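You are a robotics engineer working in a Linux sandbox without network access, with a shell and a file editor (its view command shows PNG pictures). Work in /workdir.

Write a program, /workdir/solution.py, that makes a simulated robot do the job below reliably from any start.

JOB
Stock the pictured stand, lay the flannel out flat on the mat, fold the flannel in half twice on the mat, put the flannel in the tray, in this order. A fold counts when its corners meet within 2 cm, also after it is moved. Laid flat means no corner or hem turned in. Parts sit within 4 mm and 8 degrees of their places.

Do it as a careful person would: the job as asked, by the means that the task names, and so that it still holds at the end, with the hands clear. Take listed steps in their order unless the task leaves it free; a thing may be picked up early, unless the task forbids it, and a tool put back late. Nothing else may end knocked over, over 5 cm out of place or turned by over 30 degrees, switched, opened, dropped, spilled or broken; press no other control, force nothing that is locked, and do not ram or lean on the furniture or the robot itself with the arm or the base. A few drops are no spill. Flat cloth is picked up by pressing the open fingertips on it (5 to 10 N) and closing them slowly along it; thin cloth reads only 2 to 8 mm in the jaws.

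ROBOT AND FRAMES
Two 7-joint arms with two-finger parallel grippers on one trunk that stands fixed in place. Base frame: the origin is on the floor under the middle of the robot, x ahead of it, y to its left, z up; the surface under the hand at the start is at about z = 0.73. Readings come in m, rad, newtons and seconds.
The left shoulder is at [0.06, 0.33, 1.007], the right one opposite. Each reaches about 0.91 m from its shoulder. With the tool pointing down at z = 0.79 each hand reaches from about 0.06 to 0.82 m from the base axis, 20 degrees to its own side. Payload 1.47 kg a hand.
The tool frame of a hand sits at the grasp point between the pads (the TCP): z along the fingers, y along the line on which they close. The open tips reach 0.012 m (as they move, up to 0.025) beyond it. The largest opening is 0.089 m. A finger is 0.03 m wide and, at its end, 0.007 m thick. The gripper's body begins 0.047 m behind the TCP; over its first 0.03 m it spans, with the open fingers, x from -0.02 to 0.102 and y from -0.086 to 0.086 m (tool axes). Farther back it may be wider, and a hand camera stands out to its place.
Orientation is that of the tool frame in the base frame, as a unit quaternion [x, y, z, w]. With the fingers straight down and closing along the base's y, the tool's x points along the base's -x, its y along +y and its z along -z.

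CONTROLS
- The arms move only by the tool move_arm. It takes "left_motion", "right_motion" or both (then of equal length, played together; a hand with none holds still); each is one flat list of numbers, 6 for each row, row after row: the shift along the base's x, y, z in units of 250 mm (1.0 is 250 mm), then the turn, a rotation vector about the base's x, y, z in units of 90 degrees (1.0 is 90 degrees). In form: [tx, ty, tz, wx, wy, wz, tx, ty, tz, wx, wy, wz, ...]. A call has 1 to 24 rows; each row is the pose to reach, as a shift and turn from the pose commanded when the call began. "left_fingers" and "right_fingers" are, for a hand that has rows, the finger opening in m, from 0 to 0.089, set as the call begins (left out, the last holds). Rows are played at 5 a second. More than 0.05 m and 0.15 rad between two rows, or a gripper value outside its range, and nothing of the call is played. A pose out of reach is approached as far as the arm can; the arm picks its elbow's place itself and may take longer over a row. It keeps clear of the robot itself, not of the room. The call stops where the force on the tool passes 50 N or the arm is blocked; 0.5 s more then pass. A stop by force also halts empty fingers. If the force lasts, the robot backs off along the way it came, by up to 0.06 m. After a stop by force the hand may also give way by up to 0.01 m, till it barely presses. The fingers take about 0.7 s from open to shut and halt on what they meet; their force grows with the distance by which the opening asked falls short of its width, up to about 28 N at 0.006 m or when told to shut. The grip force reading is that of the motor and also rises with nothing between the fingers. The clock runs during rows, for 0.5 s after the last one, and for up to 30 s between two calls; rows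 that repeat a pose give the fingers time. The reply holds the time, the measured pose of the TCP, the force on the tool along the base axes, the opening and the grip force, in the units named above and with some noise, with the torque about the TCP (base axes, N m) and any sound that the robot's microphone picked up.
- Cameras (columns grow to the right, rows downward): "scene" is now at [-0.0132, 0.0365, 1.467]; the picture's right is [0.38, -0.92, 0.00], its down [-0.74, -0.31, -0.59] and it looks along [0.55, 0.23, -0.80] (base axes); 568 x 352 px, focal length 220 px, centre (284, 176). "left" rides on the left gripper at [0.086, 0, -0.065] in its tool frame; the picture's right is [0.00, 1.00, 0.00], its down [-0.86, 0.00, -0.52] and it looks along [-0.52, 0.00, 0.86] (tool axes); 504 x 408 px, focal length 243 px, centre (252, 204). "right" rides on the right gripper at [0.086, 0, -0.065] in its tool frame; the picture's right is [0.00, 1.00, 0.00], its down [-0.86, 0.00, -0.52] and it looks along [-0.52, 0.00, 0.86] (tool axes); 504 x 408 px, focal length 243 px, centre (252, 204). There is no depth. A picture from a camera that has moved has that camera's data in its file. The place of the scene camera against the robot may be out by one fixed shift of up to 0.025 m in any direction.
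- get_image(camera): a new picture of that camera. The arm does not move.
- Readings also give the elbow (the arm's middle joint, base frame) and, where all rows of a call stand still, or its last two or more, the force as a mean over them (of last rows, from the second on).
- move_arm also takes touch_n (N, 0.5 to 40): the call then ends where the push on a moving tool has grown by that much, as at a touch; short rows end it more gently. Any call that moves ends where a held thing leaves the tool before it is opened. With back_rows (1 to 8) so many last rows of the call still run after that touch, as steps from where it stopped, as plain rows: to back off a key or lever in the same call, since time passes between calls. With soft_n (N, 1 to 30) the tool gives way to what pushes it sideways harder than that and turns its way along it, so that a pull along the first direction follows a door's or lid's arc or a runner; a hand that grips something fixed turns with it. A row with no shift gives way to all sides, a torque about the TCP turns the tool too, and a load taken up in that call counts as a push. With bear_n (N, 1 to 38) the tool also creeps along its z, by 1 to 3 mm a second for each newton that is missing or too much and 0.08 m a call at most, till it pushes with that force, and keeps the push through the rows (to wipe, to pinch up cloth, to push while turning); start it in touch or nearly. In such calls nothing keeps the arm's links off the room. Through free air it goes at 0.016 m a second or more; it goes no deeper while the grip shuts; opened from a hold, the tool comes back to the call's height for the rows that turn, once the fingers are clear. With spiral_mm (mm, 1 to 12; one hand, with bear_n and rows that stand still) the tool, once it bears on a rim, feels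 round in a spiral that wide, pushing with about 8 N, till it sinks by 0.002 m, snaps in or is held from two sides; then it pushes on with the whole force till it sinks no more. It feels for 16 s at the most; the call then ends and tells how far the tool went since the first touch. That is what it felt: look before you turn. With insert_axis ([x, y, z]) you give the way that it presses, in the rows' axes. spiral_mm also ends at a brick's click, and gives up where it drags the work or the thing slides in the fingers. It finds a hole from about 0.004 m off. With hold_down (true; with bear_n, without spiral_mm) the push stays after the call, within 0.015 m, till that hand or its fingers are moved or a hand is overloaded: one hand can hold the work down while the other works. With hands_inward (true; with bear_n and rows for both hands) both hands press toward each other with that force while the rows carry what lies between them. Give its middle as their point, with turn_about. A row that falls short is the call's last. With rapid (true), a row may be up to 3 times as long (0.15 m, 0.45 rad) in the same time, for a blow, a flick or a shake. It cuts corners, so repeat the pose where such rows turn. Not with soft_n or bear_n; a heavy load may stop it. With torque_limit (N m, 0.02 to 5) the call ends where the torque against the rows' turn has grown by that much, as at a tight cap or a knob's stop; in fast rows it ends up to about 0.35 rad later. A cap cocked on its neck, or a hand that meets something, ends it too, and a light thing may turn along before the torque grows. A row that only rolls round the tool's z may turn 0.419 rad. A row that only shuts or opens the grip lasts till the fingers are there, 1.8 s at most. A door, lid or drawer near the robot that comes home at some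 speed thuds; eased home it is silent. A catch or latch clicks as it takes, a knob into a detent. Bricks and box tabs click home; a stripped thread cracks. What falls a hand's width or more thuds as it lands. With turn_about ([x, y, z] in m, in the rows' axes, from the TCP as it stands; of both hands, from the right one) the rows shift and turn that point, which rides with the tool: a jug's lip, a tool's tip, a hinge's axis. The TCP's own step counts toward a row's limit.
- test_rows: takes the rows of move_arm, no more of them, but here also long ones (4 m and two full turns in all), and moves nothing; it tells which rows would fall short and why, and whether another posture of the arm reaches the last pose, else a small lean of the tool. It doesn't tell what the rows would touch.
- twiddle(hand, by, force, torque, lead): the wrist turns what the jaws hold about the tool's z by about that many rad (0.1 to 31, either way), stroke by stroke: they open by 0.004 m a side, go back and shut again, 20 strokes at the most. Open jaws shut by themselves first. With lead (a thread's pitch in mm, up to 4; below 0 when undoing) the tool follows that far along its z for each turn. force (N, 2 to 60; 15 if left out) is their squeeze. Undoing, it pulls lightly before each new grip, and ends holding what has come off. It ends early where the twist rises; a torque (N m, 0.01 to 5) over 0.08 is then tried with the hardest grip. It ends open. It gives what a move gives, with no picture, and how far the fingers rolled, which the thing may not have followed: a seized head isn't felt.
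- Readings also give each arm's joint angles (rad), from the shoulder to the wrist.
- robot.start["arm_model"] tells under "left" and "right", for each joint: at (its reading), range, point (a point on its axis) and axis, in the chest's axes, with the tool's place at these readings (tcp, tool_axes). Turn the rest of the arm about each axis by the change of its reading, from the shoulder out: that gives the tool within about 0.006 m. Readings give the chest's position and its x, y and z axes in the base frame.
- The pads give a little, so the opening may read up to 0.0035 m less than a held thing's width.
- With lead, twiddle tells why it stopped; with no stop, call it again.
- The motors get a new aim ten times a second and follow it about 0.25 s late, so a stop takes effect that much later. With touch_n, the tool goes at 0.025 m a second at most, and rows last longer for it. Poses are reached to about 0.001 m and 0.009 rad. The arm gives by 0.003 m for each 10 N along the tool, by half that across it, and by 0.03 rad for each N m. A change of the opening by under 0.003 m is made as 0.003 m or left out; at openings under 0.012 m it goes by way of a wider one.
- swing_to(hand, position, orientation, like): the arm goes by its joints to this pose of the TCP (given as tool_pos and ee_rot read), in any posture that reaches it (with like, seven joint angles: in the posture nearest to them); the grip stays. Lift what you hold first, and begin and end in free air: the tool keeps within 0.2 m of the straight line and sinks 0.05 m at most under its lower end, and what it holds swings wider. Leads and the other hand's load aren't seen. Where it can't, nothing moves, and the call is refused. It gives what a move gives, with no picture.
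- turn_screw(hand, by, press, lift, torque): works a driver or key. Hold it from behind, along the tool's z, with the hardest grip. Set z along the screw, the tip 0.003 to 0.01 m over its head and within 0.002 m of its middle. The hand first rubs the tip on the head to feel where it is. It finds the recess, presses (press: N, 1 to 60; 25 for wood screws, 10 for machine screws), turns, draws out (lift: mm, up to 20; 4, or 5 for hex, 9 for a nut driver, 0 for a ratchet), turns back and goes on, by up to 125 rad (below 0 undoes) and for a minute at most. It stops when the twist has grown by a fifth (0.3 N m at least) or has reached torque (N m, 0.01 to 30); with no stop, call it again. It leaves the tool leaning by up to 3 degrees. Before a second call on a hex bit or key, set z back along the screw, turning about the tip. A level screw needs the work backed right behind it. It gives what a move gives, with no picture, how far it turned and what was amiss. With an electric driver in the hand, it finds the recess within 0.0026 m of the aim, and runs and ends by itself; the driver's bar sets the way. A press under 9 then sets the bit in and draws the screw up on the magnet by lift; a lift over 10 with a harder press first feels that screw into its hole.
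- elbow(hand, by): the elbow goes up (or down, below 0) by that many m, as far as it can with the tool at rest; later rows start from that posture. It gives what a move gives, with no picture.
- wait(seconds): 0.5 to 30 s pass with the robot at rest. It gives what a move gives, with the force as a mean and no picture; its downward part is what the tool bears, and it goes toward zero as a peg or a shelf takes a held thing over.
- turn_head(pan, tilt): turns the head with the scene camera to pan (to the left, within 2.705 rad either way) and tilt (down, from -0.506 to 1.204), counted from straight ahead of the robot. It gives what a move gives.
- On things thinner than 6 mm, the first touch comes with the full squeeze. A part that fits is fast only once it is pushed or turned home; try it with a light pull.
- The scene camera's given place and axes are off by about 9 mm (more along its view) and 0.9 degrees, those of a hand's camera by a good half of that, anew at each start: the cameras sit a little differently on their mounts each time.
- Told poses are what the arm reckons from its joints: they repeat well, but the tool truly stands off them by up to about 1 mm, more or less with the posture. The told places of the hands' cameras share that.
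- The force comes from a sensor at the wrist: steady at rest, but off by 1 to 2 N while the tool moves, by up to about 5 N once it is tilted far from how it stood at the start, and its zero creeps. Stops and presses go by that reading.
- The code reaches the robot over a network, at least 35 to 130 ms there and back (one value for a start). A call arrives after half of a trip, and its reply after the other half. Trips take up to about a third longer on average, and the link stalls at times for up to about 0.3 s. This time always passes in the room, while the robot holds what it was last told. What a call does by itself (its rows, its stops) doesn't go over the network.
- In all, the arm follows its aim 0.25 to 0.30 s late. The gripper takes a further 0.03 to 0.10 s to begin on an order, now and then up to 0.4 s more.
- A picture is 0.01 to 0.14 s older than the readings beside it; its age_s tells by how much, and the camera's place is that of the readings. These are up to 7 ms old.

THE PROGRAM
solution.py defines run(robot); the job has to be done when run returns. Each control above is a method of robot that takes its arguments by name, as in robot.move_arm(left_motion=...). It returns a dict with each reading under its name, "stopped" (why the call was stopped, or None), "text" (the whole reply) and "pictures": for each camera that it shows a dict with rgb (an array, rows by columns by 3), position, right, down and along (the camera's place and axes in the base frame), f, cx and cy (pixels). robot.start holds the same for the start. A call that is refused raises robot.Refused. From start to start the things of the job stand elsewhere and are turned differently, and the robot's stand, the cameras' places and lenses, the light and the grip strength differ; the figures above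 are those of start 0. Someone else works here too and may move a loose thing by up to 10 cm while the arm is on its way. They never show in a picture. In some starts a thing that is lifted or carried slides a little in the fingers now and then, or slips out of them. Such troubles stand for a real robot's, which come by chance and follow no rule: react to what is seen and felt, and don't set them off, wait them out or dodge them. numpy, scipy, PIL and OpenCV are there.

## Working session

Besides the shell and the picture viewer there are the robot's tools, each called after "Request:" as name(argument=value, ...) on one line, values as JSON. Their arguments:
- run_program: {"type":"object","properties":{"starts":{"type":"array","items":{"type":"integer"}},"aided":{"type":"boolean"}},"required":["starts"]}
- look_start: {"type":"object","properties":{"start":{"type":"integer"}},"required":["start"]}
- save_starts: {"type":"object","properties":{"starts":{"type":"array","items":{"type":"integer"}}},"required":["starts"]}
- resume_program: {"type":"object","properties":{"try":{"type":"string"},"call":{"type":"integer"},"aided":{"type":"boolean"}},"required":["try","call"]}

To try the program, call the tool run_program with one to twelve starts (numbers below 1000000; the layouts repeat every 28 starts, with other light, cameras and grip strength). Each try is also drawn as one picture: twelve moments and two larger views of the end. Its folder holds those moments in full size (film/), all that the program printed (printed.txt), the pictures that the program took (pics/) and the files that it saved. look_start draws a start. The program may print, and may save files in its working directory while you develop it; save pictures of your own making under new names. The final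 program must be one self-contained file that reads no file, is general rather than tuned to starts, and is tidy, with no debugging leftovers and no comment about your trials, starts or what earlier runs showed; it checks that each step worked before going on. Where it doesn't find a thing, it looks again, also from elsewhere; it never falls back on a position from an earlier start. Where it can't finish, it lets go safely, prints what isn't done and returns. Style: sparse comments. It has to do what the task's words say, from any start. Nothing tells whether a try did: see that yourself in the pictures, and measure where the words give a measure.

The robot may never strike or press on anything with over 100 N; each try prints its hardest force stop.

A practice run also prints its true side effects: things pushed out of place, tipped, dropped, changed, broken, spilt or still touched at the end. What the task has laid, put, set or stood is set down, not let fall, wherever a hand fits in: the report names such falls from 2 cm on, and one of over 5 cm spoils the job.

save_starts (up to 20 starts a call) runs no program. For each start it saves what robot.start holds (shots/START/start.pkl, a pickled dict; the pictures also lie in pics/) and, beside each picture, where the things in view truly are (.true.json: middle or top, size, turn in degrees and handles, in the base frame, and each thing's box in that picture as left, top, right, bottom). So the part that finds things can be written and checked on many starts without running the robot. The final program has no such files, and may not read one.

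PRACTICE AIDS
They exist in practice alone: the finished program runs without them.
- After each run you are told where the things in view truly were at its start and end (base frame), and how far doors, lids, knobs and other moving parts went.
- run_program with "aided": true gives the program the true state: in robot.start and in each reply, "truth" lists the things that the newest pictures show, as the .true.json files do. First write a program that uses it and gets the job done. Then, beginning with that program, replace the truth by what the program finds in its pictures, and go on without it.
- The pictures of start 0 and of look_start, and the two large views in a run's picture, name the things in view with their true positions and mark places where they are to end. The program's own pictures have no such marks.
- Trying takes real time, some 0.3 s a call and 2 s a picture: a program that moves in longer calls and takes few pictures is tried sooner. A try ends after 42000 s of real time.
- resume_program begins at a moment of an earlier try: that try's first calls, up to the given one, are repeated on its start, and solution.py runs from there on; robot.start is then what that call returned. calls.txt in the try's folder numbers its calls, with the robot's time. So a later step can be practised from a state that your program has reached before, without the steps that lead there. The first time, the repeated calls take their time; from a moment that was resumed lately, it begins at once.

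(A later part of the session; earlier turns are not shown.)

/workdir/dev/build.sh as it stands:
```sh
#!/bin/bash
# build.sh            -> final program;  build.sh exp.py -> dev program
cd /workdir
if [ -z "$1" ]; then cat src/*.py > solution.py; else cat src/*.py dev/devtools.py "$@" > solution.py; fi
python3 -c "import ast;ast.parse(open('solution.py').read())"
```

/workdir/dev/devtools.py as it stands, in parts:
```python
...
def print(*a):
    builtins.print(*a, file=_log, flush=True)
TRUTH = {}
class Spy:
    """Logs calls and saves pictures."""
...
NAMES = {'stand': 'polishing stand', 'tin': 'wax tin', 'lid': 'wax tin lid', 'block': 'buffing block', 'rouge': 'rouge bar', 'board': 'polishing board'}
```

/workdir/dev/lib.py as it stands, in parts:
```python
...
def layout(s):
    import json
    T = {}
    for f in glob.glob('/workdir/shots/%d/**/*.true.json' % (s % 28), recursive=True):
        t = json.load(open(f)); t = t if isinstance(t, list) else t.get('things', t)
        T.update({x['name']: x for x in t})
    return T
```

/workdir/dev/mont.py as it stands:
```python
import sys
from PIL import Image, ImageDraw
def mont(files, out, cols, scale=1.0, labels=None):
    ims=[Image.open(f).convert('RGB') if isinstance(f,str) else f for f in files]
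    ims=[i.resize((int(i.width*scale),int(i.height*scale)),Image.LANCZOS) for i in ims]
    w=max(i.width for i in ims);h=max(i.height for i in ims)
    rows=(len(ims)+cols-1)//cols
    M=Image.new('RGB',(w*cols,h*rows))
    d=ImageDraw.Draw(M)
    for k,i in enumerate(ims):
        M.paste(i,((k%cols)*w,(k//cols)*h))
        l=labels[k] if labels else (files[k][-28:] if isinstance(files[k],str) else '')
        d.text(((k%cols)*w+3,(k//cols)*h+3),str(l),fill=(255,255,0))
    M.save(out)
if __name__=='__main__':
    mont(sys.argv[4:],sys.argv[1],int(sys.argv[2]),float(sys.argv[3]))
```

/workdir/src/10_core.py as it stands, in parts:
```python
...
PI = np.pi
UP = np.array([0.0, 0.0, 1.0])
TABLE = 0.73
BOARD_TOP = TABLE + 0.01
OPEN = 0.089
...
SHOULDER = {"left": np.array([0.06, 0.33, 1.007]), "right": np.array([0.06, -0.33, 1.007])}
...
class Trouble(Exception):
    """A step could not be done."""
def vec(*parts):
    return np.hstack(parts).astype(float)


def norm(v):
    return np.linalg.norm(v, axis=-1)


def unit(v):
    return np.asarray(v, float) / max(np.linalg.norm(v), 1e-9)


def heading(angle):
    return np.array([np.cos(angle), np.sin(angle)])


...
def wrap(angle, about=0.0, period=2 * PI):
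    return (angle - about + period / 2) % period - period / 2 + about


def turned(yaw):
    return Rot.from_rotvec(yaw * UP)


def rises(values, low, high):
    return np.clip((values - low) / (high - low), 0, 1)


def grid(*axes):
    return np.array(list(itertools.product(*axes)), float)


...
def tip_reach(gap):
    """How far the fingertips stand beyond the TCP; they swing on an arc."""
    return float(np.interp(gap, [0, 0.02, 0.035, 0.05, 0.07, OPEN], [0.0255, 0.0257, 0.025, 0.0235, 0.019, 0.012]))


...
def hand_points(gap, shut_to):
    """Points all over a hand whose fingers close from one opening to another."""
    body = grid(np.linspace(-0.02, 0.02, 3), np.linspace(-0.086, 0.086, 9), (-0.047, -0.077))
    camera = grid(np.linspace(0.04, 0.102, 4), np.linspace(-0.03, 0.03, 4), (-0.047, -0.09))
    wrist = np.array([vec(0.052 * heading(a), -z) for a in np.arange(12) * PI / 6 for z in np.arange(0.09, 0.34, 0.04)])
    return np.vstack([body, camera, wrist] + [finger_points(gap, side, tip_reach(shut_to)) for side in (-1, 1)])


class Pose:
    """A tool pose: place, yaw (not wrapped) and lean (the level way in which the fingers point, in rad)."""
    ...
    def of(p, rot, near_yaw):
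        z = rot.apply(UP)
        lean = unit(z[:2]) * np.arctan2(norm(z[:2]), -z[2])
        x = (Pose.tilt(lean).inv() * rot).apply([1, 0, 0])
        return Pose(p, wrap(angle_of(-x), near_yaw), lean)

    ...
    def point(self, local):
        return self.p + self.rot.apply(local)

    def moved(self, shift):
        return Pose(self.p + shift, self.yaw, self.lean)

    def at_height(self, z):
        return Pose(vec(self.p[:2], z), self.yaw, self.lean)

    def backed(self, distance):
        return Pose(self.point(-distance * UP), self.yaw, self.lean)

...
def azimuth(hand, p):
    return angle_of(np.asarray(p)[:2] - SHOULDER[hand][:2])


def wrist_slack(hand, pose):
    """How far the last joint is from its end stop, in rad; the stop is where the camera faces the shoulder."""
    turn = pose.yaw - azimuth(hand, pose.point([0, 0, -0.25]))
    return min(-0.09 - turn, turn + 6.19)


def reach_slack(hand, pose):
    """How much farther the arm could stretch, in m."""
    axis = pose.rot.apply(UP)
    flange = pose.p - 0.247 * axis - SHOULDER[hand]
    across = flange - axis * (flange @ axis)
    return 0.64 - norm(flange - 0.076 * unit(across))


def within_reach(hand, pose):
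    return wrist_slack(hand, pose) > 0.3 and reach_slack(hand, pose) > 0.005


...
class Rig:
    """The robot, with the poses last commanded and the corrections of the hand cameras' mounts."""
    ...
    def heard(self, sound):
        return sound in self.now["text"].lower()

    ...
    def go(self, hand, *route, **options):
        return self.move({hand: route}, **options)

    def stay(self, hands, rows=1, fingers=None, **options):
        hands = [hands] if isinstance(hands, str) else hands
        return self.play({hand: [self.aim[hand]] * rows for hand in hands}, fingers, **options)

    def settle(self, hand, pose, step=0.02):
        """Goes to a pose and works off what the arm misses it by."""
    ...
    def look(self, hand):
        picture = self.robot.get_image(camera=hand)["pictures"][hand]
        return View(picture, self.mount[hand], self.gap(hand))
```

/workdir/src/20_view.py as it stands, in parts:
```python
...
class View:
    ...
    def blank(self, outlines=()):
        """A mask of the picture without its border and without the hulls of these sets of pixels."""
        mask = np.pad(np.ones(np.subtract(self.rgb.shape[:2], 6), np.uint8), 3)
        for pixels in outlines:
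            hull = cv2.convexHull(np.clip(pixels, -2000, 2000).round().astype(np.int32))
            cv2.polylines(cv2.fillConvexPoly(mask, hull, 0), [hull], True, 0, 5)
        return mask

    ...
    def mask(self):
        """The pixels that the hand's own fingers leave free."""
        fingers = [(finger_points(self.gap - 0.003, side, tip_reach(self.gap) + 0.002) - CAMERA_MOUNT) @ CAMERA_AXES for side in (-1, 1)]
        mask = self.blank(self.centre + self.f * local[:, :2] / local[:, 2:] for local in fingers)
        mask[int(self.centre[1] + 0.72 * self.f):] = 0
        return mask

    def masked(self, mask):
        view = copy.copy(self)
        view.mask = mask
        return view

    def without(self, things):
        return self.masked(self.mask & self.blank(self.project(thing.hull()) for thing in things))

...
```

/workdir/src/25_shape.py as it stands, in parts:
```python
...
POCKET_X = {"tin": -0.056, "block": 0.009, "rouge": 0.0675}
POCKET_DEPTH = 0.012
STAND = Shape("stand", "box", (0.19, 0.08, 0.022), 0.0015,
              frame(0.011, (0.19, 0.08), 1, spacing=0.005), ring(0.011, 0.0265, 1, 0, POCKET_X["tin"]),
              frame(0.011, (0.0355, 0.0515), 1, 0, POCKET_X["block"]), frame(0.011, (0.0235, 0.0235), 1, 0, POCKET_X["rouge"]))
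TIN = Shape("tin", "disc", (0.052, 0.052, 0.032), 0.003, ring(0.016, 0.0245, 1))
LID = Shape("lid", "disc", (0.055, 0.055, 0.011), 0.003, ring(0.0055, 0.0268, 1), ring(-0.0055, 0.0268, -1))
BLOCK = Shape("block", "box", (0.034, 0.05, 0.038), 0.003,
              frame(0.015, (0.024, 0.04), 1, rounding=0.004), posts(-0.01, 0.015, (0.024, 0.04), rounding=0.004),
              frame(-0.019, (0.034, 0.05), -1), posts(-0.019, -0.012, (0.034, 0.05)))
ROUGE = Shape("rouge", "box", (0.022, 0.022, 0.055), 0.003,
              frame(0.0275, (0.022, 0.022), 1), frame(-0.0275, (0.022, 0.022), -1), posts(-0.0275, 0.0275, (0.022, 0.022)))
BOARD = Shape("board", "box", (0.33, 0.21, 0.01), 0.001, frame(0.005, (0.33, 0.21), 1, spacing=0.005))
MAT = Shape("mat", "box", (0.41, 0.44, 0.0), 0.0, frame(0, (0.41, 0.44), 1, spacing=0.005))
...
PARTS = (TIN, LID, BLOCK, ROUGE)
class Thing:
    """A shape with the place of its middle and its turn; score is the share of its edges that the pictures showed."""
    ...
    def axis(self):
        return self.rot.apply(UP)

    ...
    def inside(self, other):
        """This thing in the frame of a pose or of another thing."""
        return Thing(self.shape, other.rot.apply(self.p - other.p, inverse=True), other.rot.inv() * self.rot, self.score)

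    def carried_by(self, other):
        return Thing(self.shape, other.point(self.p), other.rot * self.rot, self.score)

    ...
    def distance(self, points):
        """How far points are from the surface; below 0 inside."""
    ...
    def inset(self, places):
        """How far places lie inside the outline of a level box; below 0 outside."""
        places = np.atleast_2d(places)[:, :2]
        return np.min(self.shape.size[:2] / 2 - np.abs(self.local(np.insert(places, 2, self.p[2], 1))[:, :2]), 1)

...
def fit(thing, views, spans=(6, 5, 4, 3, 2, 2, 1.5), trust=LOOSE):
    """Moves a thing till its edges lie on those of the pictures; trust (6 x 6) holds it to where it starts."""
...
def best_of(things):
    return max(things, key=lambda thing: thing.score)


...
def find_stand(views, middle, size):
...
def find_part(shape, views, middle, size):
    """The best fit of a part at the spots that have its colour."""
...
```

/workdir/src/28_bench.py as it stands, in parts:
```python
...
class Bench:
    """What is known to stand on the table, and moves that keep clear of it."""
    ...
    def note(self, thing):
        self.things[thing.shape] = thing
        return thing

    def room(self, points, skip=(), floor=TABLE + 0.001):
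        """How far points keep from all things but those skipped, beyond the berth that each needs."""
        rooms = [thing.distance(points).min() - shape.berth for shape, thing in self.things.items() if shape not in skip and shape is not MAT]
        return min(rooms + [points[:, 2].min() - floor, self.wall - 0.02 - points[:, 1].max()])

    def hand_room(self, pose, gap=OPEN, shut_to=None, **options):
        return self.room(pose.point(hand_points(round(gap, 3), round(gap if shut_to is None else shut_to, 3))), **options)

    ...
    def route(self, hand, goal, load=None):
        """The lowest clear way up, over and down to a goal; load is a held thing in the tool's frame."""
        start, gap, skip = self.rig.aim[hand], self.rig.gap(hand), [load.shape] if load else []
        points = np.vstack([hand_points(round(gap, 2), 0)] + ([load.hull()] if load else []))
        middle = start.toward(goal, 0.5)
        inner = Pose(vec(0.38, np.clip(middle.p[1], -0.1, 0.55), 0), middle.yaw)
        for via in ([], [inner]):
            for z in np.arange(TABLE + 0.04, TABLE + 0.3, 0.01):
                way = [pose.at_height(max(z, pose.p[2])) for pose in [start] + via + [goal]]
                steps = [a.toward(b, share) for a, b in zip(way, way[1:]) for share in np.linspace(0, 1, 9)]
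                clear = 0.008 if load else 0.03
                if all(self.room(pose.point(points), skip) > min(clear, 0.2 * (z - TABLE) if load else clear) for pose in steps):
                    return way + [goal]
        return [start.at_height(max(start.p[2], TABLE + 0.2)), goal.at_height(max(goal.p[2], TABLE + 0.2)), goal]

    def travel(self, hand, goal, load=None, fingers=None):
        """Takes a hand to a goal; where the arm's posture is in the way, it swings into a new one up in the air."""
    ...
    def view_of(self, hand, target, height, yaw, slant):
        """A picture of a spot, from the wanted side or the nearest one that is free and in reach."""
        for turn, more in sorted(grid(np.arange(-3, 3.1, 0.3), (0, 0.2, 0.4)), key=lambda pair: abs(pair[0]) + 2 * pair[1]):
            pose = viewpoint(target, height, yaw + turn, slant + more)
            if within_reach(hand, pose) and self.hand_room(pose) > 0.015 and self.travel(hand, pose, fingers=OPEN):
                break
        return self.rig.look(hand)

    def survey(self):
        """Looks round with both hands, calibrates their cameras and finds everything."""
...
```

View /workdir/view/a.png

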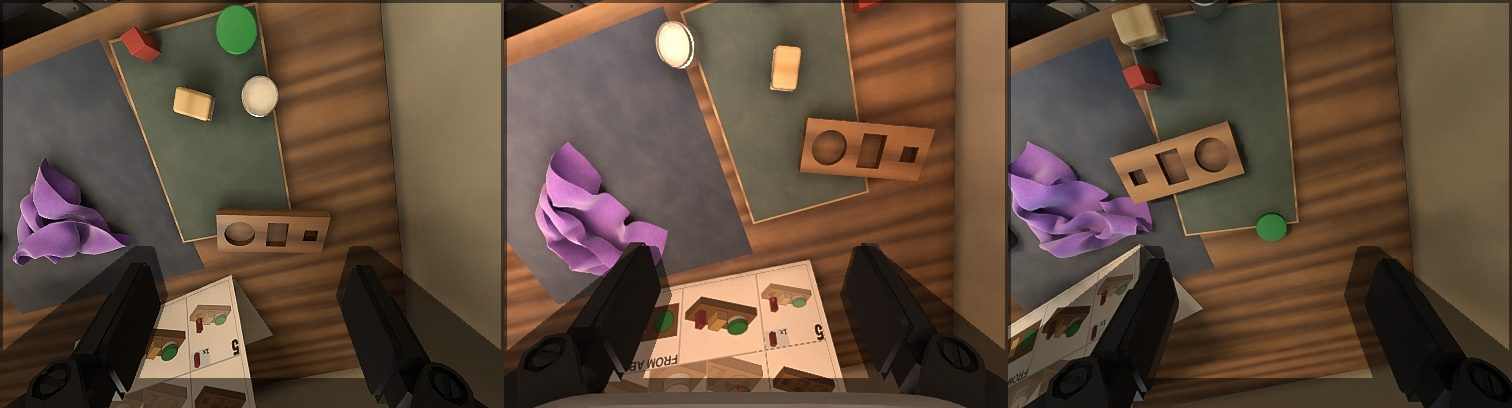

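```bash
cd /workdir && python3 - <<'E'
s=open('src/28_bench.py').read()
s=s.replace('''                clear = 0.008 if load else 0.03
                if all(self.room(pose.point(points), skip) > min(clear, 0.2 * (z - TABLE) if load else clear) for pose in steps):''','''                if all(self.room(pose.point(points), skip) > (0.006 if load else 0.015) for pose in steps):''')
s=s.replace("self.wall - 0.02 - points","self.wall - points")
open('src/28_bench.py','w').write(s)
s=open('src/20_view.py').read()
s=s.replace("tip_reach(self.gap) + 0.002)","tip_reach(self.gap) - 0.002)")
open('src/20_view.py','w').write(s)
E
cat > src/30_stand.py <<'E'
# ---------------------------------------------------------------- stocking the stand

Grasp = namedtuple("Grasp", "pose width cost")
SURE = 0.6
LID_RISE = 0.002


def grasps(thing):
    """Ways of taking a thing by two opposite sides."""
    axes, size = thing.rot.as_matrix().T, thing.shape.size
    upper = np.argmax(np.abs(axes[:, 2]))
    top = axes[upper] * np.sign(axes[upper, 2])
    if thing.shape.form != "disc":
        sides = [(sign * axes[k], size[k]) for k in range(3) for sign in (-1, 1) if k != upper and size[k] < OPEN]
    elif upper == 2:
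        sides = [(thing.rot.apply(vec(heading(a), 0)), size[0]) for a in np.arange(24) * PI / 12]
    else:
        top = unit(UP - axes[2] * axes[2, 2])
        sides = [(sign * np.cross(top, axes[2]), size[0]) for sign in (-1, 1)]
    pitches = (0, -0.2, 0.2, -0.4, 0.4) + ((-0.7, 0.7, -0.95, 0.95) if upper != 2 else ())
    depths = [depth for depth in (0.024, 0.02, 0.016, 0.012, 0.0085, 0.006, 0.003) if 0.1 * size[upper] < depth < size[upper]]
    for (across, width), pitch, depth in itertools.product(sides, pitches, depths):
        along = Rot.from_rotvec(across * pitch).apply(-top)
        p = thing.p + top * (size[upper] / 2 - depth) - along * tip_reach(width)
        pose = Pose.of(p, Rot.from_matrix(np.column_stack([np.cross(across, along), across, along])), azimuth("left", p) - PI)
        yield Grasp(pose, width, 2 * abs(pitch) + 0.6 * abs(across[2]) + 1.2 * np.log(depths[0] / depth))


def twins(thing):
    """The turns in which a thing takes up the same room."""
    count = 24 if thing.shape.form == "disc" else {STAND: 1, BLOCK: 2, ROUGE: 4}[thing.shape]
    flips = [Rot.identity()] + ([Rot.from_rotvec([PI, 0, 0])] if thing.shape is ROUGE else [])
    return [Thing(thing.shape, thing.p, thing.rot * turned(2 * PI * k / count) * flip) for k in range(count) for flip in flips]


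def carrying(held, target):
    """The tool pose that brings a held thing to a target."""
    rot = target.rot * held.rot.inv()
    p = target.p - rot.apply(held.p)
    return Pose.of(p, rot, azimuth("left", p) - PI)


def slant_between(a, b):
    return np.arccos(min(1.0, abs(a.axis @ b.axis) if a.shape is ROUGE else a.axis @ b.axis))


class Stocker:
    """Puts the parts into the stand with the left hand."""

    def __init__(self, bench):
        self.bench, self.rig, self.seated = bench, bench.rig, {}
        self.held, self.width = None, 0.0

    # ---- seeing

    def note_stand(self, stand):
        self.bench.note(stand)
        for part in self.seated.values():
            self.bench.note(part.carried_by(stand))

    def seat(self, shape):
        """Where a part belongs."""
        if shape is LID:
            tin = self.bench[TIN]
            return Thing(LID, tin.point(UP * ((TIN.size[2] - LID.size[2]) / 2 + LID_RISE)), self.bench[STAND].rot)
        z = STAND.size[2] / 2 - POCKET_DEPTH + shape.size[2] / 2
        return Thing(shape, (POCKET_X[shape.name], 0, z), Rot.identity()).carried_by(self.bench[STAND])

    def resting(self, thing, views):
        """A thing that is seen to stand level, fitted again as exactly level."""
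        if thing.shape is ROUGE and thing.axis[2] < 0:
            thing = Thing(ROUGE, thing.p, thing.rot * Rot.from_rotvec([PI, 0, 0]), thing.score)
        if thing.tilt > (0.03 if thing.shape is STAND else 0.12):
            return thing
        level = Thing(thing.shape, thing.p, turned(thing.yaw))
        return fit(level, views, (2, 2, 1.5), np.diag([1e3, 1e3, 1e3, 1e8, 1e8, 10]))

    def close_views(self, place, height):
        yaw = self.rig.aim["left"].yaw
        turn = 1.1 if yaw - azimuth("left", place) < -2.6 else -1.1
        return [self.bench.view_of("left", place, height, yaw + extra, 0.4) for extra in (0, turn)]

    def search(self, shape, views, middle, size):
        if shape is STAND:
            return find_stand(views, middle, size)
        others = [self.bench[other] for other in self.seated if other is not shape]
        return find_part(shape, [view.without(others) for view in views], middle, size)

    def inspect(self, shape):
        """Finds a thing afresh from close by; where it is gone, looks for it from higher up and from other sides."""
        bench, place = self.bench, self.bench[shape].p
        for attempt in range(6):
            views = self.close_views(place, 0.25 if shape is STAND else 0.2)
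            thing = self.search(shape, views, place, 0.34)
            print("inspect", shape.name, thing.score, against_truth(thing))
            if thing.score > SURE and norm((thing.p - place)[:2]) < 0.045:
                thing = self.resting(thing, views)
                self.note_stand(thing) if shape is STAND else bench.note(thing)
                return thing, views
            if thing.score <= SURE:
                spots = [place[:2]] + [bench[BOARD].p[:2] + [x, y - 0.1 * (attempt // 2)] for x, y in ((0.1, 0), (-0.08, 0))]
                views = [bench.view_of("left", spot, 0.34, -0.5 - k - attempt % 3, 0.2) for k, spot in enumerate(spots)]
                thing = self.search(shape, views, bench[BOARD].p - [0, 0.1 * (attempt // 2), 0], 0.7)
            place = thing.p
        raise Trouble(f"the {shape.name} was not found")

    def in_hand(self, view):
        """Measures how the held thing sits in the fingers; False if it is not seen there."""
        pose, view = self.rig.pose("left"), view.masked(view.blank())
        tool = np.kron(np.eye(2), pose.rot.as_matrix())
        trust = tool @ np.diag([2e5, 2e5, 2e5, 3e4, 50, 3e4]) @ tool.T
        best = fit(self.held.carried_by(pose), [view], (5, 4, 3, 2, 2, 1.5), trust)
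        if best.score < 0.75:
            slides = [Thing(self.held.shape, self.held.p + [x, 0, z], Rot.from_rotvec([0, pitch, 0]) * self.held.rot)
                      for x, z, pitch in grid((-0.005, 0, 0.005), (0, 0.005, 0.01), (-0.3, -0.15, 0, 0.15, 0.3))]
            other = best_of(fit(slide.carried_by(pose), [view], (8, 6, 4, 3, 2, 1.5), trust) for slide in slides)
            best = other if other.score > best.score + 0.05 else best
        print("in hand", best.shape.name, best.score, (best.inside(pose).p - self.held.p) * 1000,
              np.degrees((best.inside(pose).rot * self.held.rot.inv()).as_rotvec()), against_truth(best))
        if best.score > 0.45:
            self.held = best.inside(pose)
        return best.score > 0.45

    def check_stand(self, view):
        """Measures the stand again; False if it is no longer about there."""
        load = [self.held.carried_by(self.rig.pose("left"))] if self.held else []
        view = view.without(load + [self.bench[shape] for shape in self.seated])
        stand = fit(self.bench[STAND], [view], (8, 6, 4, 3, 2, 2, 1.5), np.diag([1e3, 1e3, 1e6, 1e5, 1e5, 10]))
        print("check stand", stand.score, (stand.p - self.bench[STAND].p) * 1000, against_truth(stand))
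        if stand.score > SURE:
            self.note_stand(stand)
        return stand.score > SURE

    # ---- planning

    def strain(self, pose, width, shape, play):
        """How awkward a pose with the fingers round a thing is; None if the hand does not fit or reach there."""
        skip = [shape] + ([TIN] if shape is LID and norm(pose.p - self.bench[TIN].p) < 0.05 else [])
        gap = min(OPEN, width + play)
        if not within_reach("left", pose) or self.bench.hand_room(pose, gap, width, skip=skip) < 0:
            return None
        room = self.bench.hand_room(pose, gap, width, skip=skip + [BOARD, STAND], floor=0)
        return (1 - rises(room, 0, 0.015)) + (1 - rises(wrist_slack("left", pose), 0.3, 0.8)) + 2 * (1 - rises(reach_slack("left", pose), 0, 0.04))

    def placing(self, held, width, targets, start, most_lean):
        """The easiest pose that sets a held thing on one of the targets, with its cost and that target."""
        options = [(carrying(held, target), target) for target in targets]
        options = sorted(((0.25 * abs(pose.yaw - start.yaw) + 2 * norm(pose.lean), pose, target) for pose, target in options
                          if norm(pose.lean) < most_lean), key=lambda option: option[0])
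        best = (np.inf, None, None)
        for cost, pose, target in options:
            if cost > best[0]:
                break
            strain = self.strain(pose, width, held.shape, 0.01)
            if strain is not None and cost + strain < best[0]:
                best = (cost + strain, pose, target)
        return best

    def plan(self, thing, targets, most_lean):
        """The easiest grasp that also allows setting the thing on one of the targets."""
        yaw, best = self.rig.aim["left"].yaw, (np.inf, None)
        ranked = sorted((grasp._replace(cost=grasp.cost + 0.08 * abs(grasp.pose.yaw - yaw)) for grasp in grasps(thing)), key=lambda grasp: grasp.cost)
        for grasp in ranked:
            if grasp.cost > best[0]:
                break
            strain = self.strain(grasp.pose, grasp.width, thing.shape, 0.014)
            if strain is not None and grasp.cost + strain < best[0]:
                cost = grasp.cost + strain + self.placing(thing.inside(grasp.pose), grasp.width, targets, grasp.pose, most_lean)[0]
                best = min(best, (cost, grasp), key=lambda option: option[0])
        return best[1]

    def free_places(self, shape, near):
        """A part upright in all turns on the most open spot of the board."""
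        board = self.bench[BOARD]
        spots = board.point(grid(np.arange(-0.12, 0.121, 0.01), np.arange(-0.06, 0.061, 0.01), [0.005 + shape.size[2] / 2]))
        room = np.min([thing.distance(spots) for other, thing in self.bench.things.items() if other not in (shape, BOARD, MAT)], 0)
        spot = spots[np.argmax(np.minimum(room, 0.07) - 0.1 * norm(spots - near))]
        return [twin for yaw in ([0] if shape.form == "disc" else np.arange(4) * PI / 8) for twin in twins(Thing(shape, spot, turned(yaw)))]

    def firm_place(self, stand):
        """The nearest place where the board bears the stand under all its pockets; None if there is none."""
        bench, board, options = self.bench, self.bench[BOARD], []
        for x, y, turn in grid(np.arange(-0.13, 0.131, 0.01), np.arange(-0.07, 0.071, 0.01), np.arange(-1.6, 1.61, 0.2)):
            place = Thing(STAND, vec(board.point([x, y, 0])[:2], BOARD_TOP + STAND.size[2] / 2), turned(stand.yaw + turn))
            options.append((norm((place.p - stand.p)[:2]) + 0.06 * abs(turn), place))
        best = (np.inf, None)
        for cost, place in sorted(options, key=lambda option: option[0]):
            if cost > best[0]:
                break
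            if self.is_firm(place, 0.004):
                hull = place.hull()
                room = min(bench[shape].distance(hull).min() for shape in PARTS)
                cost += 3 * max(0, 0.035 - room) + 0.5 * max(0, bench[MAT].inset(hull).max())
                if room > 0.008 and cost < best[0] and self.plan(stand, [place], 0.45):
                    best = (cost, place)
        return best[1]

    def is_firm(self, stand, margin=0.0):
        feet = stand.point([(-0.08, -0.015, 0), (-0.08, 0.015, 0), (0.08, -0.01, 0), (0.08, 0.01, 0)])
        borne = self.bench[BOARD].inset(feet).min() > margin or stand.p[2] < BOARD_TOP + 0.004
        return stand.tilt < 0.03 and borne and norm((feet - SHOULDER["left"])[:, :2]).max() < 0.67 - 2 * margin

    # ---- handling

    def holds(self):
        if self.held and self.rig.gap("left") < self.width - 0.007:
            self.bench.note(self.held.carried_by(self.rig.pose("left")))
            self.held = None
        return self.held is not None

    def take(self, thing, views, grasp):
        """Grips a thing, after a last look at it from just above."""
        rig, gap = self.rig, min(OPEN, grasp.width + 0.014)
        if not self.bench.travel("left", grasp.pose.backed(0.045), fingers=min(OPEN, gap + 0.02)):
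            return False
        view = rig.look("left")
        seen = fit(thing, [view], (6, 4, 3, 2), np.diag([1e5, 1e5, 1e7, 1e3, 1e3, 10]))
        print("last look", seen.score, (seen.p - thing.p) * 1000, against_truth(seen))
        if seen.score < 0.5 or norm(seen.p - thing.p) > 0.004:
            return False
        thing, held = self.resting(fit(thing, views + [view], (3, 2, 1.5)), views + [view]), thing.inside(grasp.pose)
        pose = carrying(held, thing)
        rig.go("left", pose.backed(0.028), fingers=gap, rest=2)
        if not rig.go("left", pose, step=0.003, rest=2, touch_n=5) and norm(rig.pose("left").p - pose.p) > 0.003:
            rig.go("left", pose.backed(0.045))
            return False
        rig.stay("left", 2, fingers=grasp.width + 0.004)
        rig.stay("left", 3, fingers=grasp.width - 0.012)
        print("gripped", rig.gap("left"), rig.force("left"))
        if abs(rig.gap("left") - grasp.width) > 0.007:
            rig.stay("left", 2, fingers=gap)
            rig.go("left", pose.backed(0.045))
            return False
        self.held, self.width = thing.inside(rig.pose("left")), rig.gap("left")
        rig.go("left", pose.moved(0.012 * UP), step=0.004, rest=2)
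        return self.holds()

    def let_go(self):
        pose = self.rig.pose("left")
        thing = self.bench.note(self.held.carried_by(pose))
        self.rig.stay("left", 3, fingers=self.width + 0.011)
        self.held = None
        self.rig.go("left", pose.backed(0.03), pose.backed(0.03).moved(0.02 * UP), step=0.012, rest=2)
        return thing

    def lower(self, pose, past):
        """Lowers the held thing toward a pose till it is borne. Returns how far above the pose it stopped."""
        self.rig.go("left", pose.moved(-past * UP), step=0.0013, rest=1, touch_n=3)
        return self.rig.pose("left").p[2] - pose.p[2]

    def set_down(self, targets):
        """Sets the held thing on one of the targets, or as it is where it is if none can be reached."""
        rig = self.rig
        if self.held.shape is not STAND:
            self.in_hand(rig.look("left"))
        pose = self.placing(self.held, self.width, targets, rig.aim["left"], 1.0)[1]
        if pose is None:
            load = self.held.carried_by(rig.aim["left"])
            shift = vec((targets[0].p - load.p)[:2], BOARD_TOP - load.hull()[:, 2].min())
            pose = rig.aim["left"].moved(shift)
        self.bench.travel("left", pose.moved(0.012 * UP), self.held)
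        if self.holds():
            rig.go("left", pose.moved(0.005 * UP), rest=1)
            self.lower(pose, 0.015)
            self.let_go()

    def aim_at(self, shape):
        return self.placing(self.held, self.width, twins(self.seat(shape)), self.rig.aim["left"], 0.5)[1]

    def hover(self, shape):
        """Holds the part beside its place and measures both in one picture. Returns whether both were seen."""
        bench, pose = self.bench, self.aim_at(shape)
        if pose is None:
            return False
        spots = [pose.moved(vec(ahead * heading(pose.yaw), up)) for ahead in (0.05, 0.025, 0) for up in np.arange(0.022, 0.07, 0.006)]
        for spot in spots:
            points = spot.point(np.vstack([hand_points(round(self.width, 3), 0), self.held.hull()]))
            if within_reach("left", spot) and bench.room(points, [shape]) > 0.006:
                bench.travel("left", spot, self.held)
                break
        if not self.holds():
            return False
        view = self.rig.look("left")
        return self.in_hand(view) and self.check_stand(view)

    def line_up(self, shape, depth):
        """Brings the part just over its place, correcting for slides. Returns the pose that seats it."""
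        for attempt in range(3):
            pose, before = self.aim_at(shape), self.held
            if pose is None:
                return None
            above = pose.moved(self.bench[STAND].axis * (depth + 0.004))
            if attempt == 0:
                self.bench.travel("left", above, self.held)
            if not (self.rig.settle("left", above) and self.holds() and self.in_hand(self.rig.look("left"))):
                return None
            if norm(self.held.p - before.p) < 0.001 and slant_between(self.held, before) < 0.03:
                self.held = before
                return pose
        return None

    def insert(self, shape):
        """Sinks the held part into its pocket, or the lid onto the tin, feeling for the way in if it meets the rim."""
        rig, depth = self.rig, LID.size[2] - LID_RISE if shape is LID else POCKET_DEPTH
        pose = self.hover(shape) and self.line_up(shape, depth)
        if not pose:
            return False
        left = self.lower(pose, 0.004)
        print("lowered", shape.name, left, rig.force("left"))
        if left > (0.006 if shape is LID else 0.003):
            rig.stay("left", 2, bear_n=10, spiral_mm=4, insert_axis=(-self.bench[STAND].axis).tolist())
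            left = rig.pose("left").p[2] - pose.p[2]
            print("spiral", left, rig.now["text"].splitlines()[:2])
        if shape is LID:
            for force in (20, 36):
                rig.stay("left", 10, bear_n=force)
                print("press", force, rig.pose("left").p[2] - pose.p[2], rig.force("left"), rig.heard("click"))
            rig.go("left", rig.pose("left").moved(0.002 * UP), rest=2)
            left = 0
        if left > 0.003:
            rig.go("left", rig.pose("left").moved(0.02 * UP), step=0.005, rest=2)
            return False
        self.let_go()
        self.seated[shape] = self.seat(shape).inside(self.bench[STAND])
        self.note_stand(self.bench[STAND])
        view = rig.look("left")
        print("seated", against_truth(self.seat(shape)), against_truth(fit(self.seat(shape), [view])))
        return True

    def steady_stand(self):
        """A stand that hangs over the board's edge would rock, so it is set further onto the board."""
        for _ in range(4):
            stand, views = self.inspect(STAND)
            place = None if self.is_firm(stand) else self.firm_place(stand)
            if place is None:
                return
            print("moving stand", place.p - stand.p, place.yaw - stand.yaw)
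            if self.take(stand, views, self.plan(stand, [place], 0.45)):
                self.set_down([place])

    def stock(self, shape):
        for _ in range(6):
            thing, views = self.inspect(shape)
            grasp = self.plan(thing, twins(self.seat(shape)), 0.45) if slant_between(thing, self.seat(shape)) < 0.7 else None
            straight_in = grasp is not None
            grasp = grasp or self.plan(thing, self.free_places(shape, thing.p), 1.0)
            if grasp is None:
                raise Trouble(f"there is no room to grip the {shape.name}")
            print("grasp", shape.name, straight_in, grasp.pose.p, grasp.pose.yaw, grasp.pose.lean, grasp.width, grasp.cost)
            if not self.take(thing, views, grasp):
                continue
            if straight_in and self.insert(shape):
                return
            if self.holds():
                self.set_down(self.free_places(shape, self.rig.pose("left").p))
            if straight_in:
                self.inspect(STAND)
        raise Trouble(f"the {shape.name} could not be put into its place")

    def run(self):
        self.steady_stand()
        for shape in PARTS:
            self.stock(shape)


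E
cat >> dev/devtools.py <<'E'
def against_truth(t):
    T = TRUTH.get(NAMES.get(t.shape.name, t.shape.name))
    if not T: return ''
    return '[%s t%.1f/%d%s]' % (((t.p - T.get('centre', T.get('top'))) * 1000).round(1), np.degrees(t.tilt), T.get('tilt', 0),
                                '' if t.shape.form == 'disc' else ' y%.1f' % wrap(np.degrees(t.yaw) - T['yaw'], 0, 90))
def errors(bench):
    return '\n'.join('%s %.2f %s' % (s.name, t.score, against_truth(t)) for s, t in bench.things.items())
E
echo 'def against_truth(t): return ""' >> dev/lib.py
cat > dev/exp_stock.py <<'E'

def run(robot):
    rig = Rig(Spy(robot)); bench = Bench(rig)
    try:
        bench.survey()
        print(errors(bench), '\nwall', bench.wall - bench[MAT].p[1], rig.mount)
        Stocker(bench).run()
        rig.go('left', rig.aim['left'].at_height(0.95))
        print('DONE', rig.now['t'])
    except Exception:
        import traceback; print(traceback.format_exc())
E
cat > /tmp/t.py <<'E'
exec(open('/workdir/dev/lib.py').read())
class R: pass
for s in (0,1,4,5,7,8,9,10,11,13,14,24,25):
    T=layout(s);rig=R();rig.aim={'left':Pose((.4,.56,1),-3)};b=Bench(rig)
    for sh in (STAND,BOARD)+PARTS:
        t=T[NAMES[sh.name]]
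        b.note(Thing(sh,t['centre'],turned(np.radians(t['yaw']+(90 if sh is BOARD else 0)))*Rot.from_rotvec([0,PI/2 if t['tilt']>60 else 0,0])))
    b.note(Thing(MAT,T['mat']['top'],turned(0)));b.wall=T['mat']['top'][1]+.6
    st=Stocker(b);t0=time.time();p=st.firm_place(b[STAND]);o=[s,p and (p.p-b[STAND].p).round(2),p and round(wrap(p.yaw-b[STAND].yaw),1),round(time.time()-t0,1)]
    if p: b.note(p)
    for sh in PARTS:
        t0=time.time();g=st.plan(b[sh],twins(st.seat(sh)),.45) if b[sh].tilt<1 else st.plan(b[sh],st.free_places(sh,b[sh].p),1.0)
        o.append((sh.name,g and (round(g.cost,2),round(g.pose.yaw,1),round(norm(g.pose.lean),1)),round(time.time()-t0,1)));b.note(st.seat(sh))
    print(*[str(x).replace('np.float64','') for x in o])
E
python3 /tmp/t.py; dev/build.sh dev/exp_stock.py
```

```text
0 [-0.07  0.    0.  ] -0.0 0.3 ('tin', ((0.49), -2.9, (0.0)), 0.7) ('lid', ((0.0), -3.0, (0.0)), 0.1) ('block', ((0.08), -4.0, (0.0)), 0.0) ('rouge', ((0.09), -4.2, (0.0)), 0.0)
1 [-0.04 -0.04  0.  ] -0.0 0.3 ('tin', ((0.5), -2.8, (0.0)), 0.7) ('lid', ((0.01), -2.9, (0.0)), 0.1) ('block', ((0.06), -3.7, (0.0)), 0.0) ('rouge', ((0.01), -2.9, (0.0)), 0.0)
4 [-0.1  0.   0. ] -0.0 0.3 ('tin', ((0.49), -2.9, (0.0)), 0.7) ('lid', ((0.42), -3.0, (0.0)), 0.1) ('block', ((0.12), -4.5, (0.0)), 0.0) ('rouge', ((0.01), -3.2, (0.0)), 0.0)
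5 [-0.02  0.04  0.  ] -0.2 0.3 ('tin', ((0.49), -2.9, (0.0)), 0.6) ('lid', ((0.05), -2.4, (0.0)), 0.1) ('block', ((0.09), -4.2, (0.0)), 0.0) ('rouge', ((0.01), -3.1, (0.0)), 0.0)
7 [ 0.   -0.08  0.  ] -0.0 0.3 ('tin', ((0.49), -3.0, (0.0)), 0.6) ('lid', ((0.01), -3.1, (0.0)), 0.1) ('block', ((0.08), -2.0, (0.0)), 0.0) ('rouge', ((2.44), -3.1, (0.7)), 0.4)
8 [-0.09 -0.02  0.  ] 0.4 0.5 ('tin', ((0.49), -3.0, (0.0)), 0.5) ('lid', ((0.43), -3.1, (0.0)), 0.1) ('block', ((0.1), -4.2, (0.0)), 0.0) ('rouge', ((0.03), -3.4, (0.0)), 0.0)
9 [-0.03  0.05  0.  ] 0.8 0.3 ('tin', ((0.53), -3.5, (0.0)), 0.7) ('lid', ((0.42), -3.1, (0.0)), 0.1) ('block', ((0.02), -2.8, (0.0)), 0.0) ('rouge', ((0.06), -3.7, (0.0)), 0.0)
10 [-0.04 -0.01  0.  ] -0.2 0.3 ('tin', ((0.49), -3.0, (0.0)), 0.5) ('lid', ((0.06), -2.2, (0.0)), 0.1) ('block', ((0.03), -3.4, (0.0)), 0.0) ('rouge', ((0.1), -4.3, (0.0)), 0.0)
11 [-0.   -0.04  0.  ] 0.8 0.3 ('tin', ((0.49), -2.9, (0.0)), 0.7) ('lid', ((0.02), -3.3, (0.0)), 0.1) ('block', ((0.1), -4.3, (0.0)), 0.0) ('rouge', ((2.94), -3.2, (0.9)), 0.4)
13 [-0.04  0.05  0.  ] 0.4 0.4 ('tin', ((0.49), -2.9, (0.0)), 0.7) ('lid', ((0.06), -3.7, (0.0)), 0.1) ('block', ((0.07), -3.9, (0.0)), 0.0) ('rouge', ((0.08), -4.0, (0.0)), 0.0)
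14 [-0.04 -0.04  0.  ] -0.0 0.3 ('tin', ((0.49), -3.0, (0.0)), 0.7) ('lid', ((0.01), -3.1, (0.0)), 0.1) ('block', ((0.04), -2.5, (0.0)), 0.0) ('rouge', ((0.1), -4.3, (0.0)), 0.0)Traceback (most recent call last):
  File "/tmp/t.py", line 6, in <module>
    t=T[NAMES[sh.name]]
      ~^^^^^^^^^^^^^^^^
KeyError: 'rouge bar'
```

Request:
run_program(starts=[0,1,4,7,11,13], aided=true)

```text
start 0: the program ran to its end; ended at 304 s after 226 calls; force stops 0; side effects: none; picture: runs/009_start0/film.png
truly, at the start (base frame, m): polishing stand middle [0.632, 0.645, 0.751], turned -30.0 degrees; wax tin middle [0.445, 0.584, 0.756], turned -62.0 degrees; buffing block middle [0.362, 0.487, 0.756], turned -48.0 degrees; rouge bar middle [0.512, 0.53, 0.767], turned 122.0 degrees; wax tin lid middle [0.322, 0.665, 0.745], turned 9.0 degrees; flannel middle [0.484, 0.218, 0.748], its own corners [[0.351, 0.205, 0.731], [0.416, 0.176, 0.731], [0.568, 0.163, 0.731], [0.491, 0.354, 0.731]], 30% lying open; mat top [0.5, 0.245, 0.73], turned -90.0 degrees; cloth tray top [0.451, -0.131, 0.734], turned -93.0 degrees; tray middle [0.451, -0.131, 0.741], turned -93.0 degrees; polishing board middle [0.478, 0.598, 0.735], turned -92.0 degrees
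truly, at the end (base frame, m): polishing stand middle [0.566, 0.648, 0.751], turned -31.0 degrees; wax tin middle [0.518, 0.677, 0.764], turned -79.0 degrees; buffing block middle [0.573, 0.644, 0.767], turned 149.0 degrees; rouge bar middle [0.624, 0.614, 0.775], turned 148.0 degrees; wax tin lid middle [0.518, 0.677, 0.78], turned 2.0 degrees; flannel middle [0.484, 0.218, 0.748], its own corners [[0.351, 0.205, 0.731], [0.416, 0.176, 0.731], [0.568, 0.163, 0.731], [0.491, 0.354, 0.731]], 30% lying open; mat top [0.5, 0.245, 0.73], turned -90.0 degrees; cloth tray top [0.451, -0.131, 0.734], turned -93.0 degrees; polishing board middle [0.478, 0.599, 0.735], turned -93.0 degrees; tray middle [0.451, -0.131, 0.741], turned -93.0 degrees

start 1: the program ran to its end; ended at 460 s after 353 calls; force stops 0; side effects: none; picture: runs/009_start1/film.png
truly, at the start (base frame, m): polishing stand middle [0.599, 0.567, 0.751], turned 71.0 degrees; wax tin middle [0.383, 0.609, 0.756], turned 141.0 degrees; buffing block middle [0.365, 0.518, 0.759], turned -33.0 degrees; rouge bar middle [0.282, 0.482, 0.767], turned 13.0 degrees; wax tin lid middle [0.297, 0.602, 0.745], turned -105.0 degrees; flannel middle [0.48, 0.206, 0.754], its own corners [[0.367, 0.249, 0.739], [0.41, 0.187, 0.731], [0.529, 0.117, 0.736], [0.544, 0.308, 0.732]], 19% lying open; mat top [0.45, 0.195, 0.73], turned -90.0 degrees; cloth tray top [0.414, -0.075, 0.734], turned -67.0 degrees; tray middle [0.414, -0.075, 0.741], turned -67.0 degrees; polishing board middle [0.428, 0.519, 0.735], turned -95.0 degrees
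truly, at the end (base frame, m): polishing stand middle [0.561, 0.525, 0.751], turned 73.0 degrees; wax tin middle [0.545, 0.471, 0.764], turned 139.0 degrees; buffing block middle [0.564, 0.534, 0.767], turned 73.0 degrees; rouge bar middle [0.581, 0.59, 0.775], turned 73.0 degrees; wax tin lid middle [0.545, 0.471, 0.779], turned -107.0 degrees; flannel middle [0.48, 0.206, 0.754], its own corners [[0.367, 0.249, 0.739], [0.41, 0.187, 0.731], [0.529, 0.117, 0.736], [0.544, 0.308, 0.732]], 19% lying open; mat top [0.45, 0.195, 0.73], turned -90.0 degrees; cloth tray top [0.414, -0.075, 0.734], turned -67.0 degrees; polishing board middle [0.428, 0.52, 0.735], turned -95.0 degrees; tray middle [0.414, -0.075, 0.741], turned -67.0 degrees; leaflet middle [0.816, 0.274, 0.863], turned -79.0 degrees

start 4: the program ran to its end; ended at 439 s after 353 calls; force stops 0; side effects: none; picture: runs/009_start4/film.png
truly, at the start (base frame, m): polishing stand middle [0.652, 0.614, 0.75], turned -10.0 degrees; wax tin middle [0.503, 0.516, 0.756], turned 178.0 degrees; buffing block middle [0.394, 0.469, 0.754], turned 103.0 degrees; rouge bar middle [0.299, 0.497, 0.757], turned 88.0 degrees; wax tin lid middle [0.302, 0.628, 0.743], turned -114.0 degrees; flannel middle [0.486, 0.227, 0.749], its own corners [[0.355, 0.249, 0.731], [0.403, 0.198, 0.731], [0.561, 0.151, 0.731], [0.536, 0.344, 0.732]], 27% lying open; mat top [0.5, 0.245, 0.73], turned -90.0 degrees; cloth tray top [0.496, -0.039, 0.734], turned -96.0 degrees; tray middle [0.496, -0.039, 0.741], turned -96.0 degrees; polishing board middle [0.476, 0.595, 0.735], turned -89.0 degrees
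truly, at the end (base frame, m): polishing stand middle [0.555, 0.617, 0.751], turned -10.0 degrees; wax tin middle [0.501, 0.628, 0.764], turned -178.0 degrees; buffing block middle [0.397, 0.652, 0.759], turned 180.0 degrees; rouge bar middle [0.299, 0.497, 0.757], turned 88.0 degrees; wax tin lid middle [0.501, 0.628, 0.779], turned -114.0 degrees; flannel middle [0.486, 0.227, 0.749], its own corners [[0.355, 0.249, 0.731], [0.403, 0.198, 0.731], [0.561, 0.151, 0.731], [0.536, 0.344, 0.732]], 27% lying open; mat top [0.5, 0.245, 0.73], turned -90.0 degrees; cloth tray top [0.496, -0.039, 0.734], turned -96.0 degrees; polishing board middle [0.476, 0.595, 0.735], turned -89.0 degrees; tray middle [0.496, -0.039, 0.741], turned -96.0 degrees; leaflet middle [0.853, 0.295, 0.863], turned -105.0 degrees

start 7: the program ran to its end; ended at 282 s after 208 calls; force stops 0; side effects: none; picture: runs/009_start7/film.png
truly, at the start (base frame, m): polishing stand middle [0.51, 0.739, 0.751], turned 68.0 degrees; wax tin middle [0.3, 0.522, 0.753], turned -128.0 degrees; buffing block middle [0.368, 0.649, 0.759], turned 68.0 degrees; rouge bar middle [0.317, 0.787, 0.741], turned -180.0 degrees; wax tin lid middle [0.258, 0.658, 0.745], turned -88.0 degrees; flannel middle [0.499, 0.251, 0.748], its own corners [[0.364, 0.293, 0.731], [0.414, 0.239, 0.731], [0.568, 0.157, 0.731], [0.56, 0.377, 0.731]], 32% lying open; mat top [0.45, 0.295, 0.73], turned -90.0 degrees; cloth tray top [0.398, -0.06, 0.734], turned -72.0 degrees; polishing board middle [0.425, 0.64, 0.735], turned -90.0 degrees; tray middle [0.398, -0.06, 0.741], turned -72.0 degrees
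truly, at the end (base frame, m): polishing stand middle [0.511, 0.658, 0.751], turned 70.0 degrees; wax tin middle [0.493, 0.606, 0.764], turned -126.0 degrees; buffing block middle [0.516, 0.667, 0.767], turned 70.0 degrees; rouge bar middle [0.535, 0.722, 0.775], turned -111.0 degrees; wax tin lid middle [0.493, 0.606, 0.779], turned -98.0 degrees; flannel middle [0.499, 0.251, 0.748], its own corners [[0.364, 0.293, 0.731], [0.414, 0.239, 0.731], [0.568, 0.157, 0.731], [0.56, 0.377, 0.731]], 32% lying open; mat top [0.45, 0.295, 0.73], turned -90.0 degrees; cloth tray top [0.398, -0.06, 0.734], turned -72.0 degrees; polishing board middle [0.425, 0.64, 0.735], turned -90.0 degrees; tray middle [0.398, -0.06, 0.741], turned -72.0 degrees; leaflet middle [0.782, 0.401, 0.863], turned -94.0 degrees

start 11: the program ran to its end; ended at 387 s after 308 calls; force stops 1, the hardest at 50 N; side effects: none; picture: runs/009_start11/film.png
truly, at the start (base frame, m): polishing stand middle [0.487, 0.754, 0.75], turned -57.0 degrees; wax tin middle [0.304, 0.59, 0.756], turned 176.0 degrees; buffing block middle [0.504, 0.589, 0.759], turned 116.0 degrees; rouge bar middle [0.262, 0.78, 0.741], turned 178.0 degrees; wax tin lid middle [0.326, 0.724, 0.745], turned 113.0 degrees; flannel middle [0.538, 0.325, 0.753], its own corners [[0.417, 0.348, 0.745], [0.469, 0.295, 0.731], [0.631, 0.265, 0.731], [0.558, 0.435, 0.735]], 19% lying open; mat top [0.45, 0.295, 0.73], turned -90.0 degrees; cloth tray top [0.47, 0.02, 0.734], turned -80.0 degrees; tray middle [0.47, 0.02, 0.741], turned -80.0 degrees; polishing board middle [0.425, 0.64, 0.735], turned -90.0 degrees; leaflet middle [0.796, 0.318, 0.863], turned -103.0 degrees
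truly, at the end (base frame, m): polishing stand middle [0.49, 0.715, 0.751], turned -11.0 degrees; wax tin middle [0.435, 0.727, 0.764], turned -179.0 degrees; buffing block middle [0.499, 0.714, 0.767], turned 169.0 degrees; rouge bar middle [0.557, 0.703, 0.775], turned -101.0 degrees; wax tin lid middle [0.435, 0.727, 0.78], turned 124.0 degrees; flannel middle [0.538, 0.325, 0.753], its own corners [[0.417, 0.348, 0.745], [0.469, 0.295, 0.731], [0.631, 0.265, 0.731], [0.558, 0.435, 0.735]], 19% lying open; mat top [0.45, 0.295, 0.73], turned -90.0 degrees; cloth tray top [0.47, 0.02, 0.734], turned -80.0 degrees; polishing board middle [0.425, 0.641, 0.735], turned -90.0 degrees; tray middle [0.47, 0.02, 0.741], turned -80.0 degrees

start 13: the program ran to its end; ended at 258 s after 203 calls; force stops 0; side effects: none; picture: runs/009_start13/film.png
truly, at the start (base frame, m): polishing stand middle [0.549, 0.441, 0.751], turned 107.0 degrees; wax tin middle [0.515, 0.638, 0.753], turned -19.0 degrees; buffing block middle [0.243, 0.655, 0.754], turned 135.0 degrees; rouge bar middle [0.374, 0.539, 0.767], turned 128.0 degrees; wax tin lid middle [0.396, 0.458, 0.745], turned -48.0 degrees; flannel middle [0.498, 0.21, 0.749], its own corners [[0.378, 0.275, 0.745], [0.407, 0.194, 0.731], [0.537, 0.125, 0.731], [0.553, 0.316, 0.731]], 26% lying open; mat top [0.45, 0.195, 0.73], turned -90.0 degrees; cloth tray top [0.4, -0.178, 0.734], turned -92.0 degrees; polishing board middle [0.422, 0.534, 0.735], turned -97.0 degrees; tray middle [0.4, -0.178, 0.741], turned -92.0 degrees; leaflet middle [0.716, 0.101, 0.863], turned -95.0 degrees
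truly, at the end (base frame, m): polishing stand middle [0.508, 0.491, 0.751], turned 130.0 degrees; wax tin middle [0.545, 0.449, 0.764], turned -27.0 degrees; buffing block middle [0.243, 0.655, 0.754], turned 135.0 degrees; rouge bar middle [0.375, 0.539, 0.767], turned 128.0 degrees; wax tin lid middle [0.546, 0.449, 0.78], turned -54.0 degrees; flannel middle [0.498, 0.21, 0.749], its own corners [[0.378, 0.275, 0.745], [0.407, 0.194, 0.731], [0.537, 0.125, 0.731], [0.553, 0.316, 0.731]], 26% lying open; mat top [0.45, 0.195, 0.73], turned -90.0 degrees; cloth tray top [0.4, -0.178, 0.734], turned -92.0 degrees; tray middle [0.4, -0.178, 0.741], turned -92.0 degrees; polishing board middle [0.423, 0.534, 0.735], turned -97.0 degrees
```

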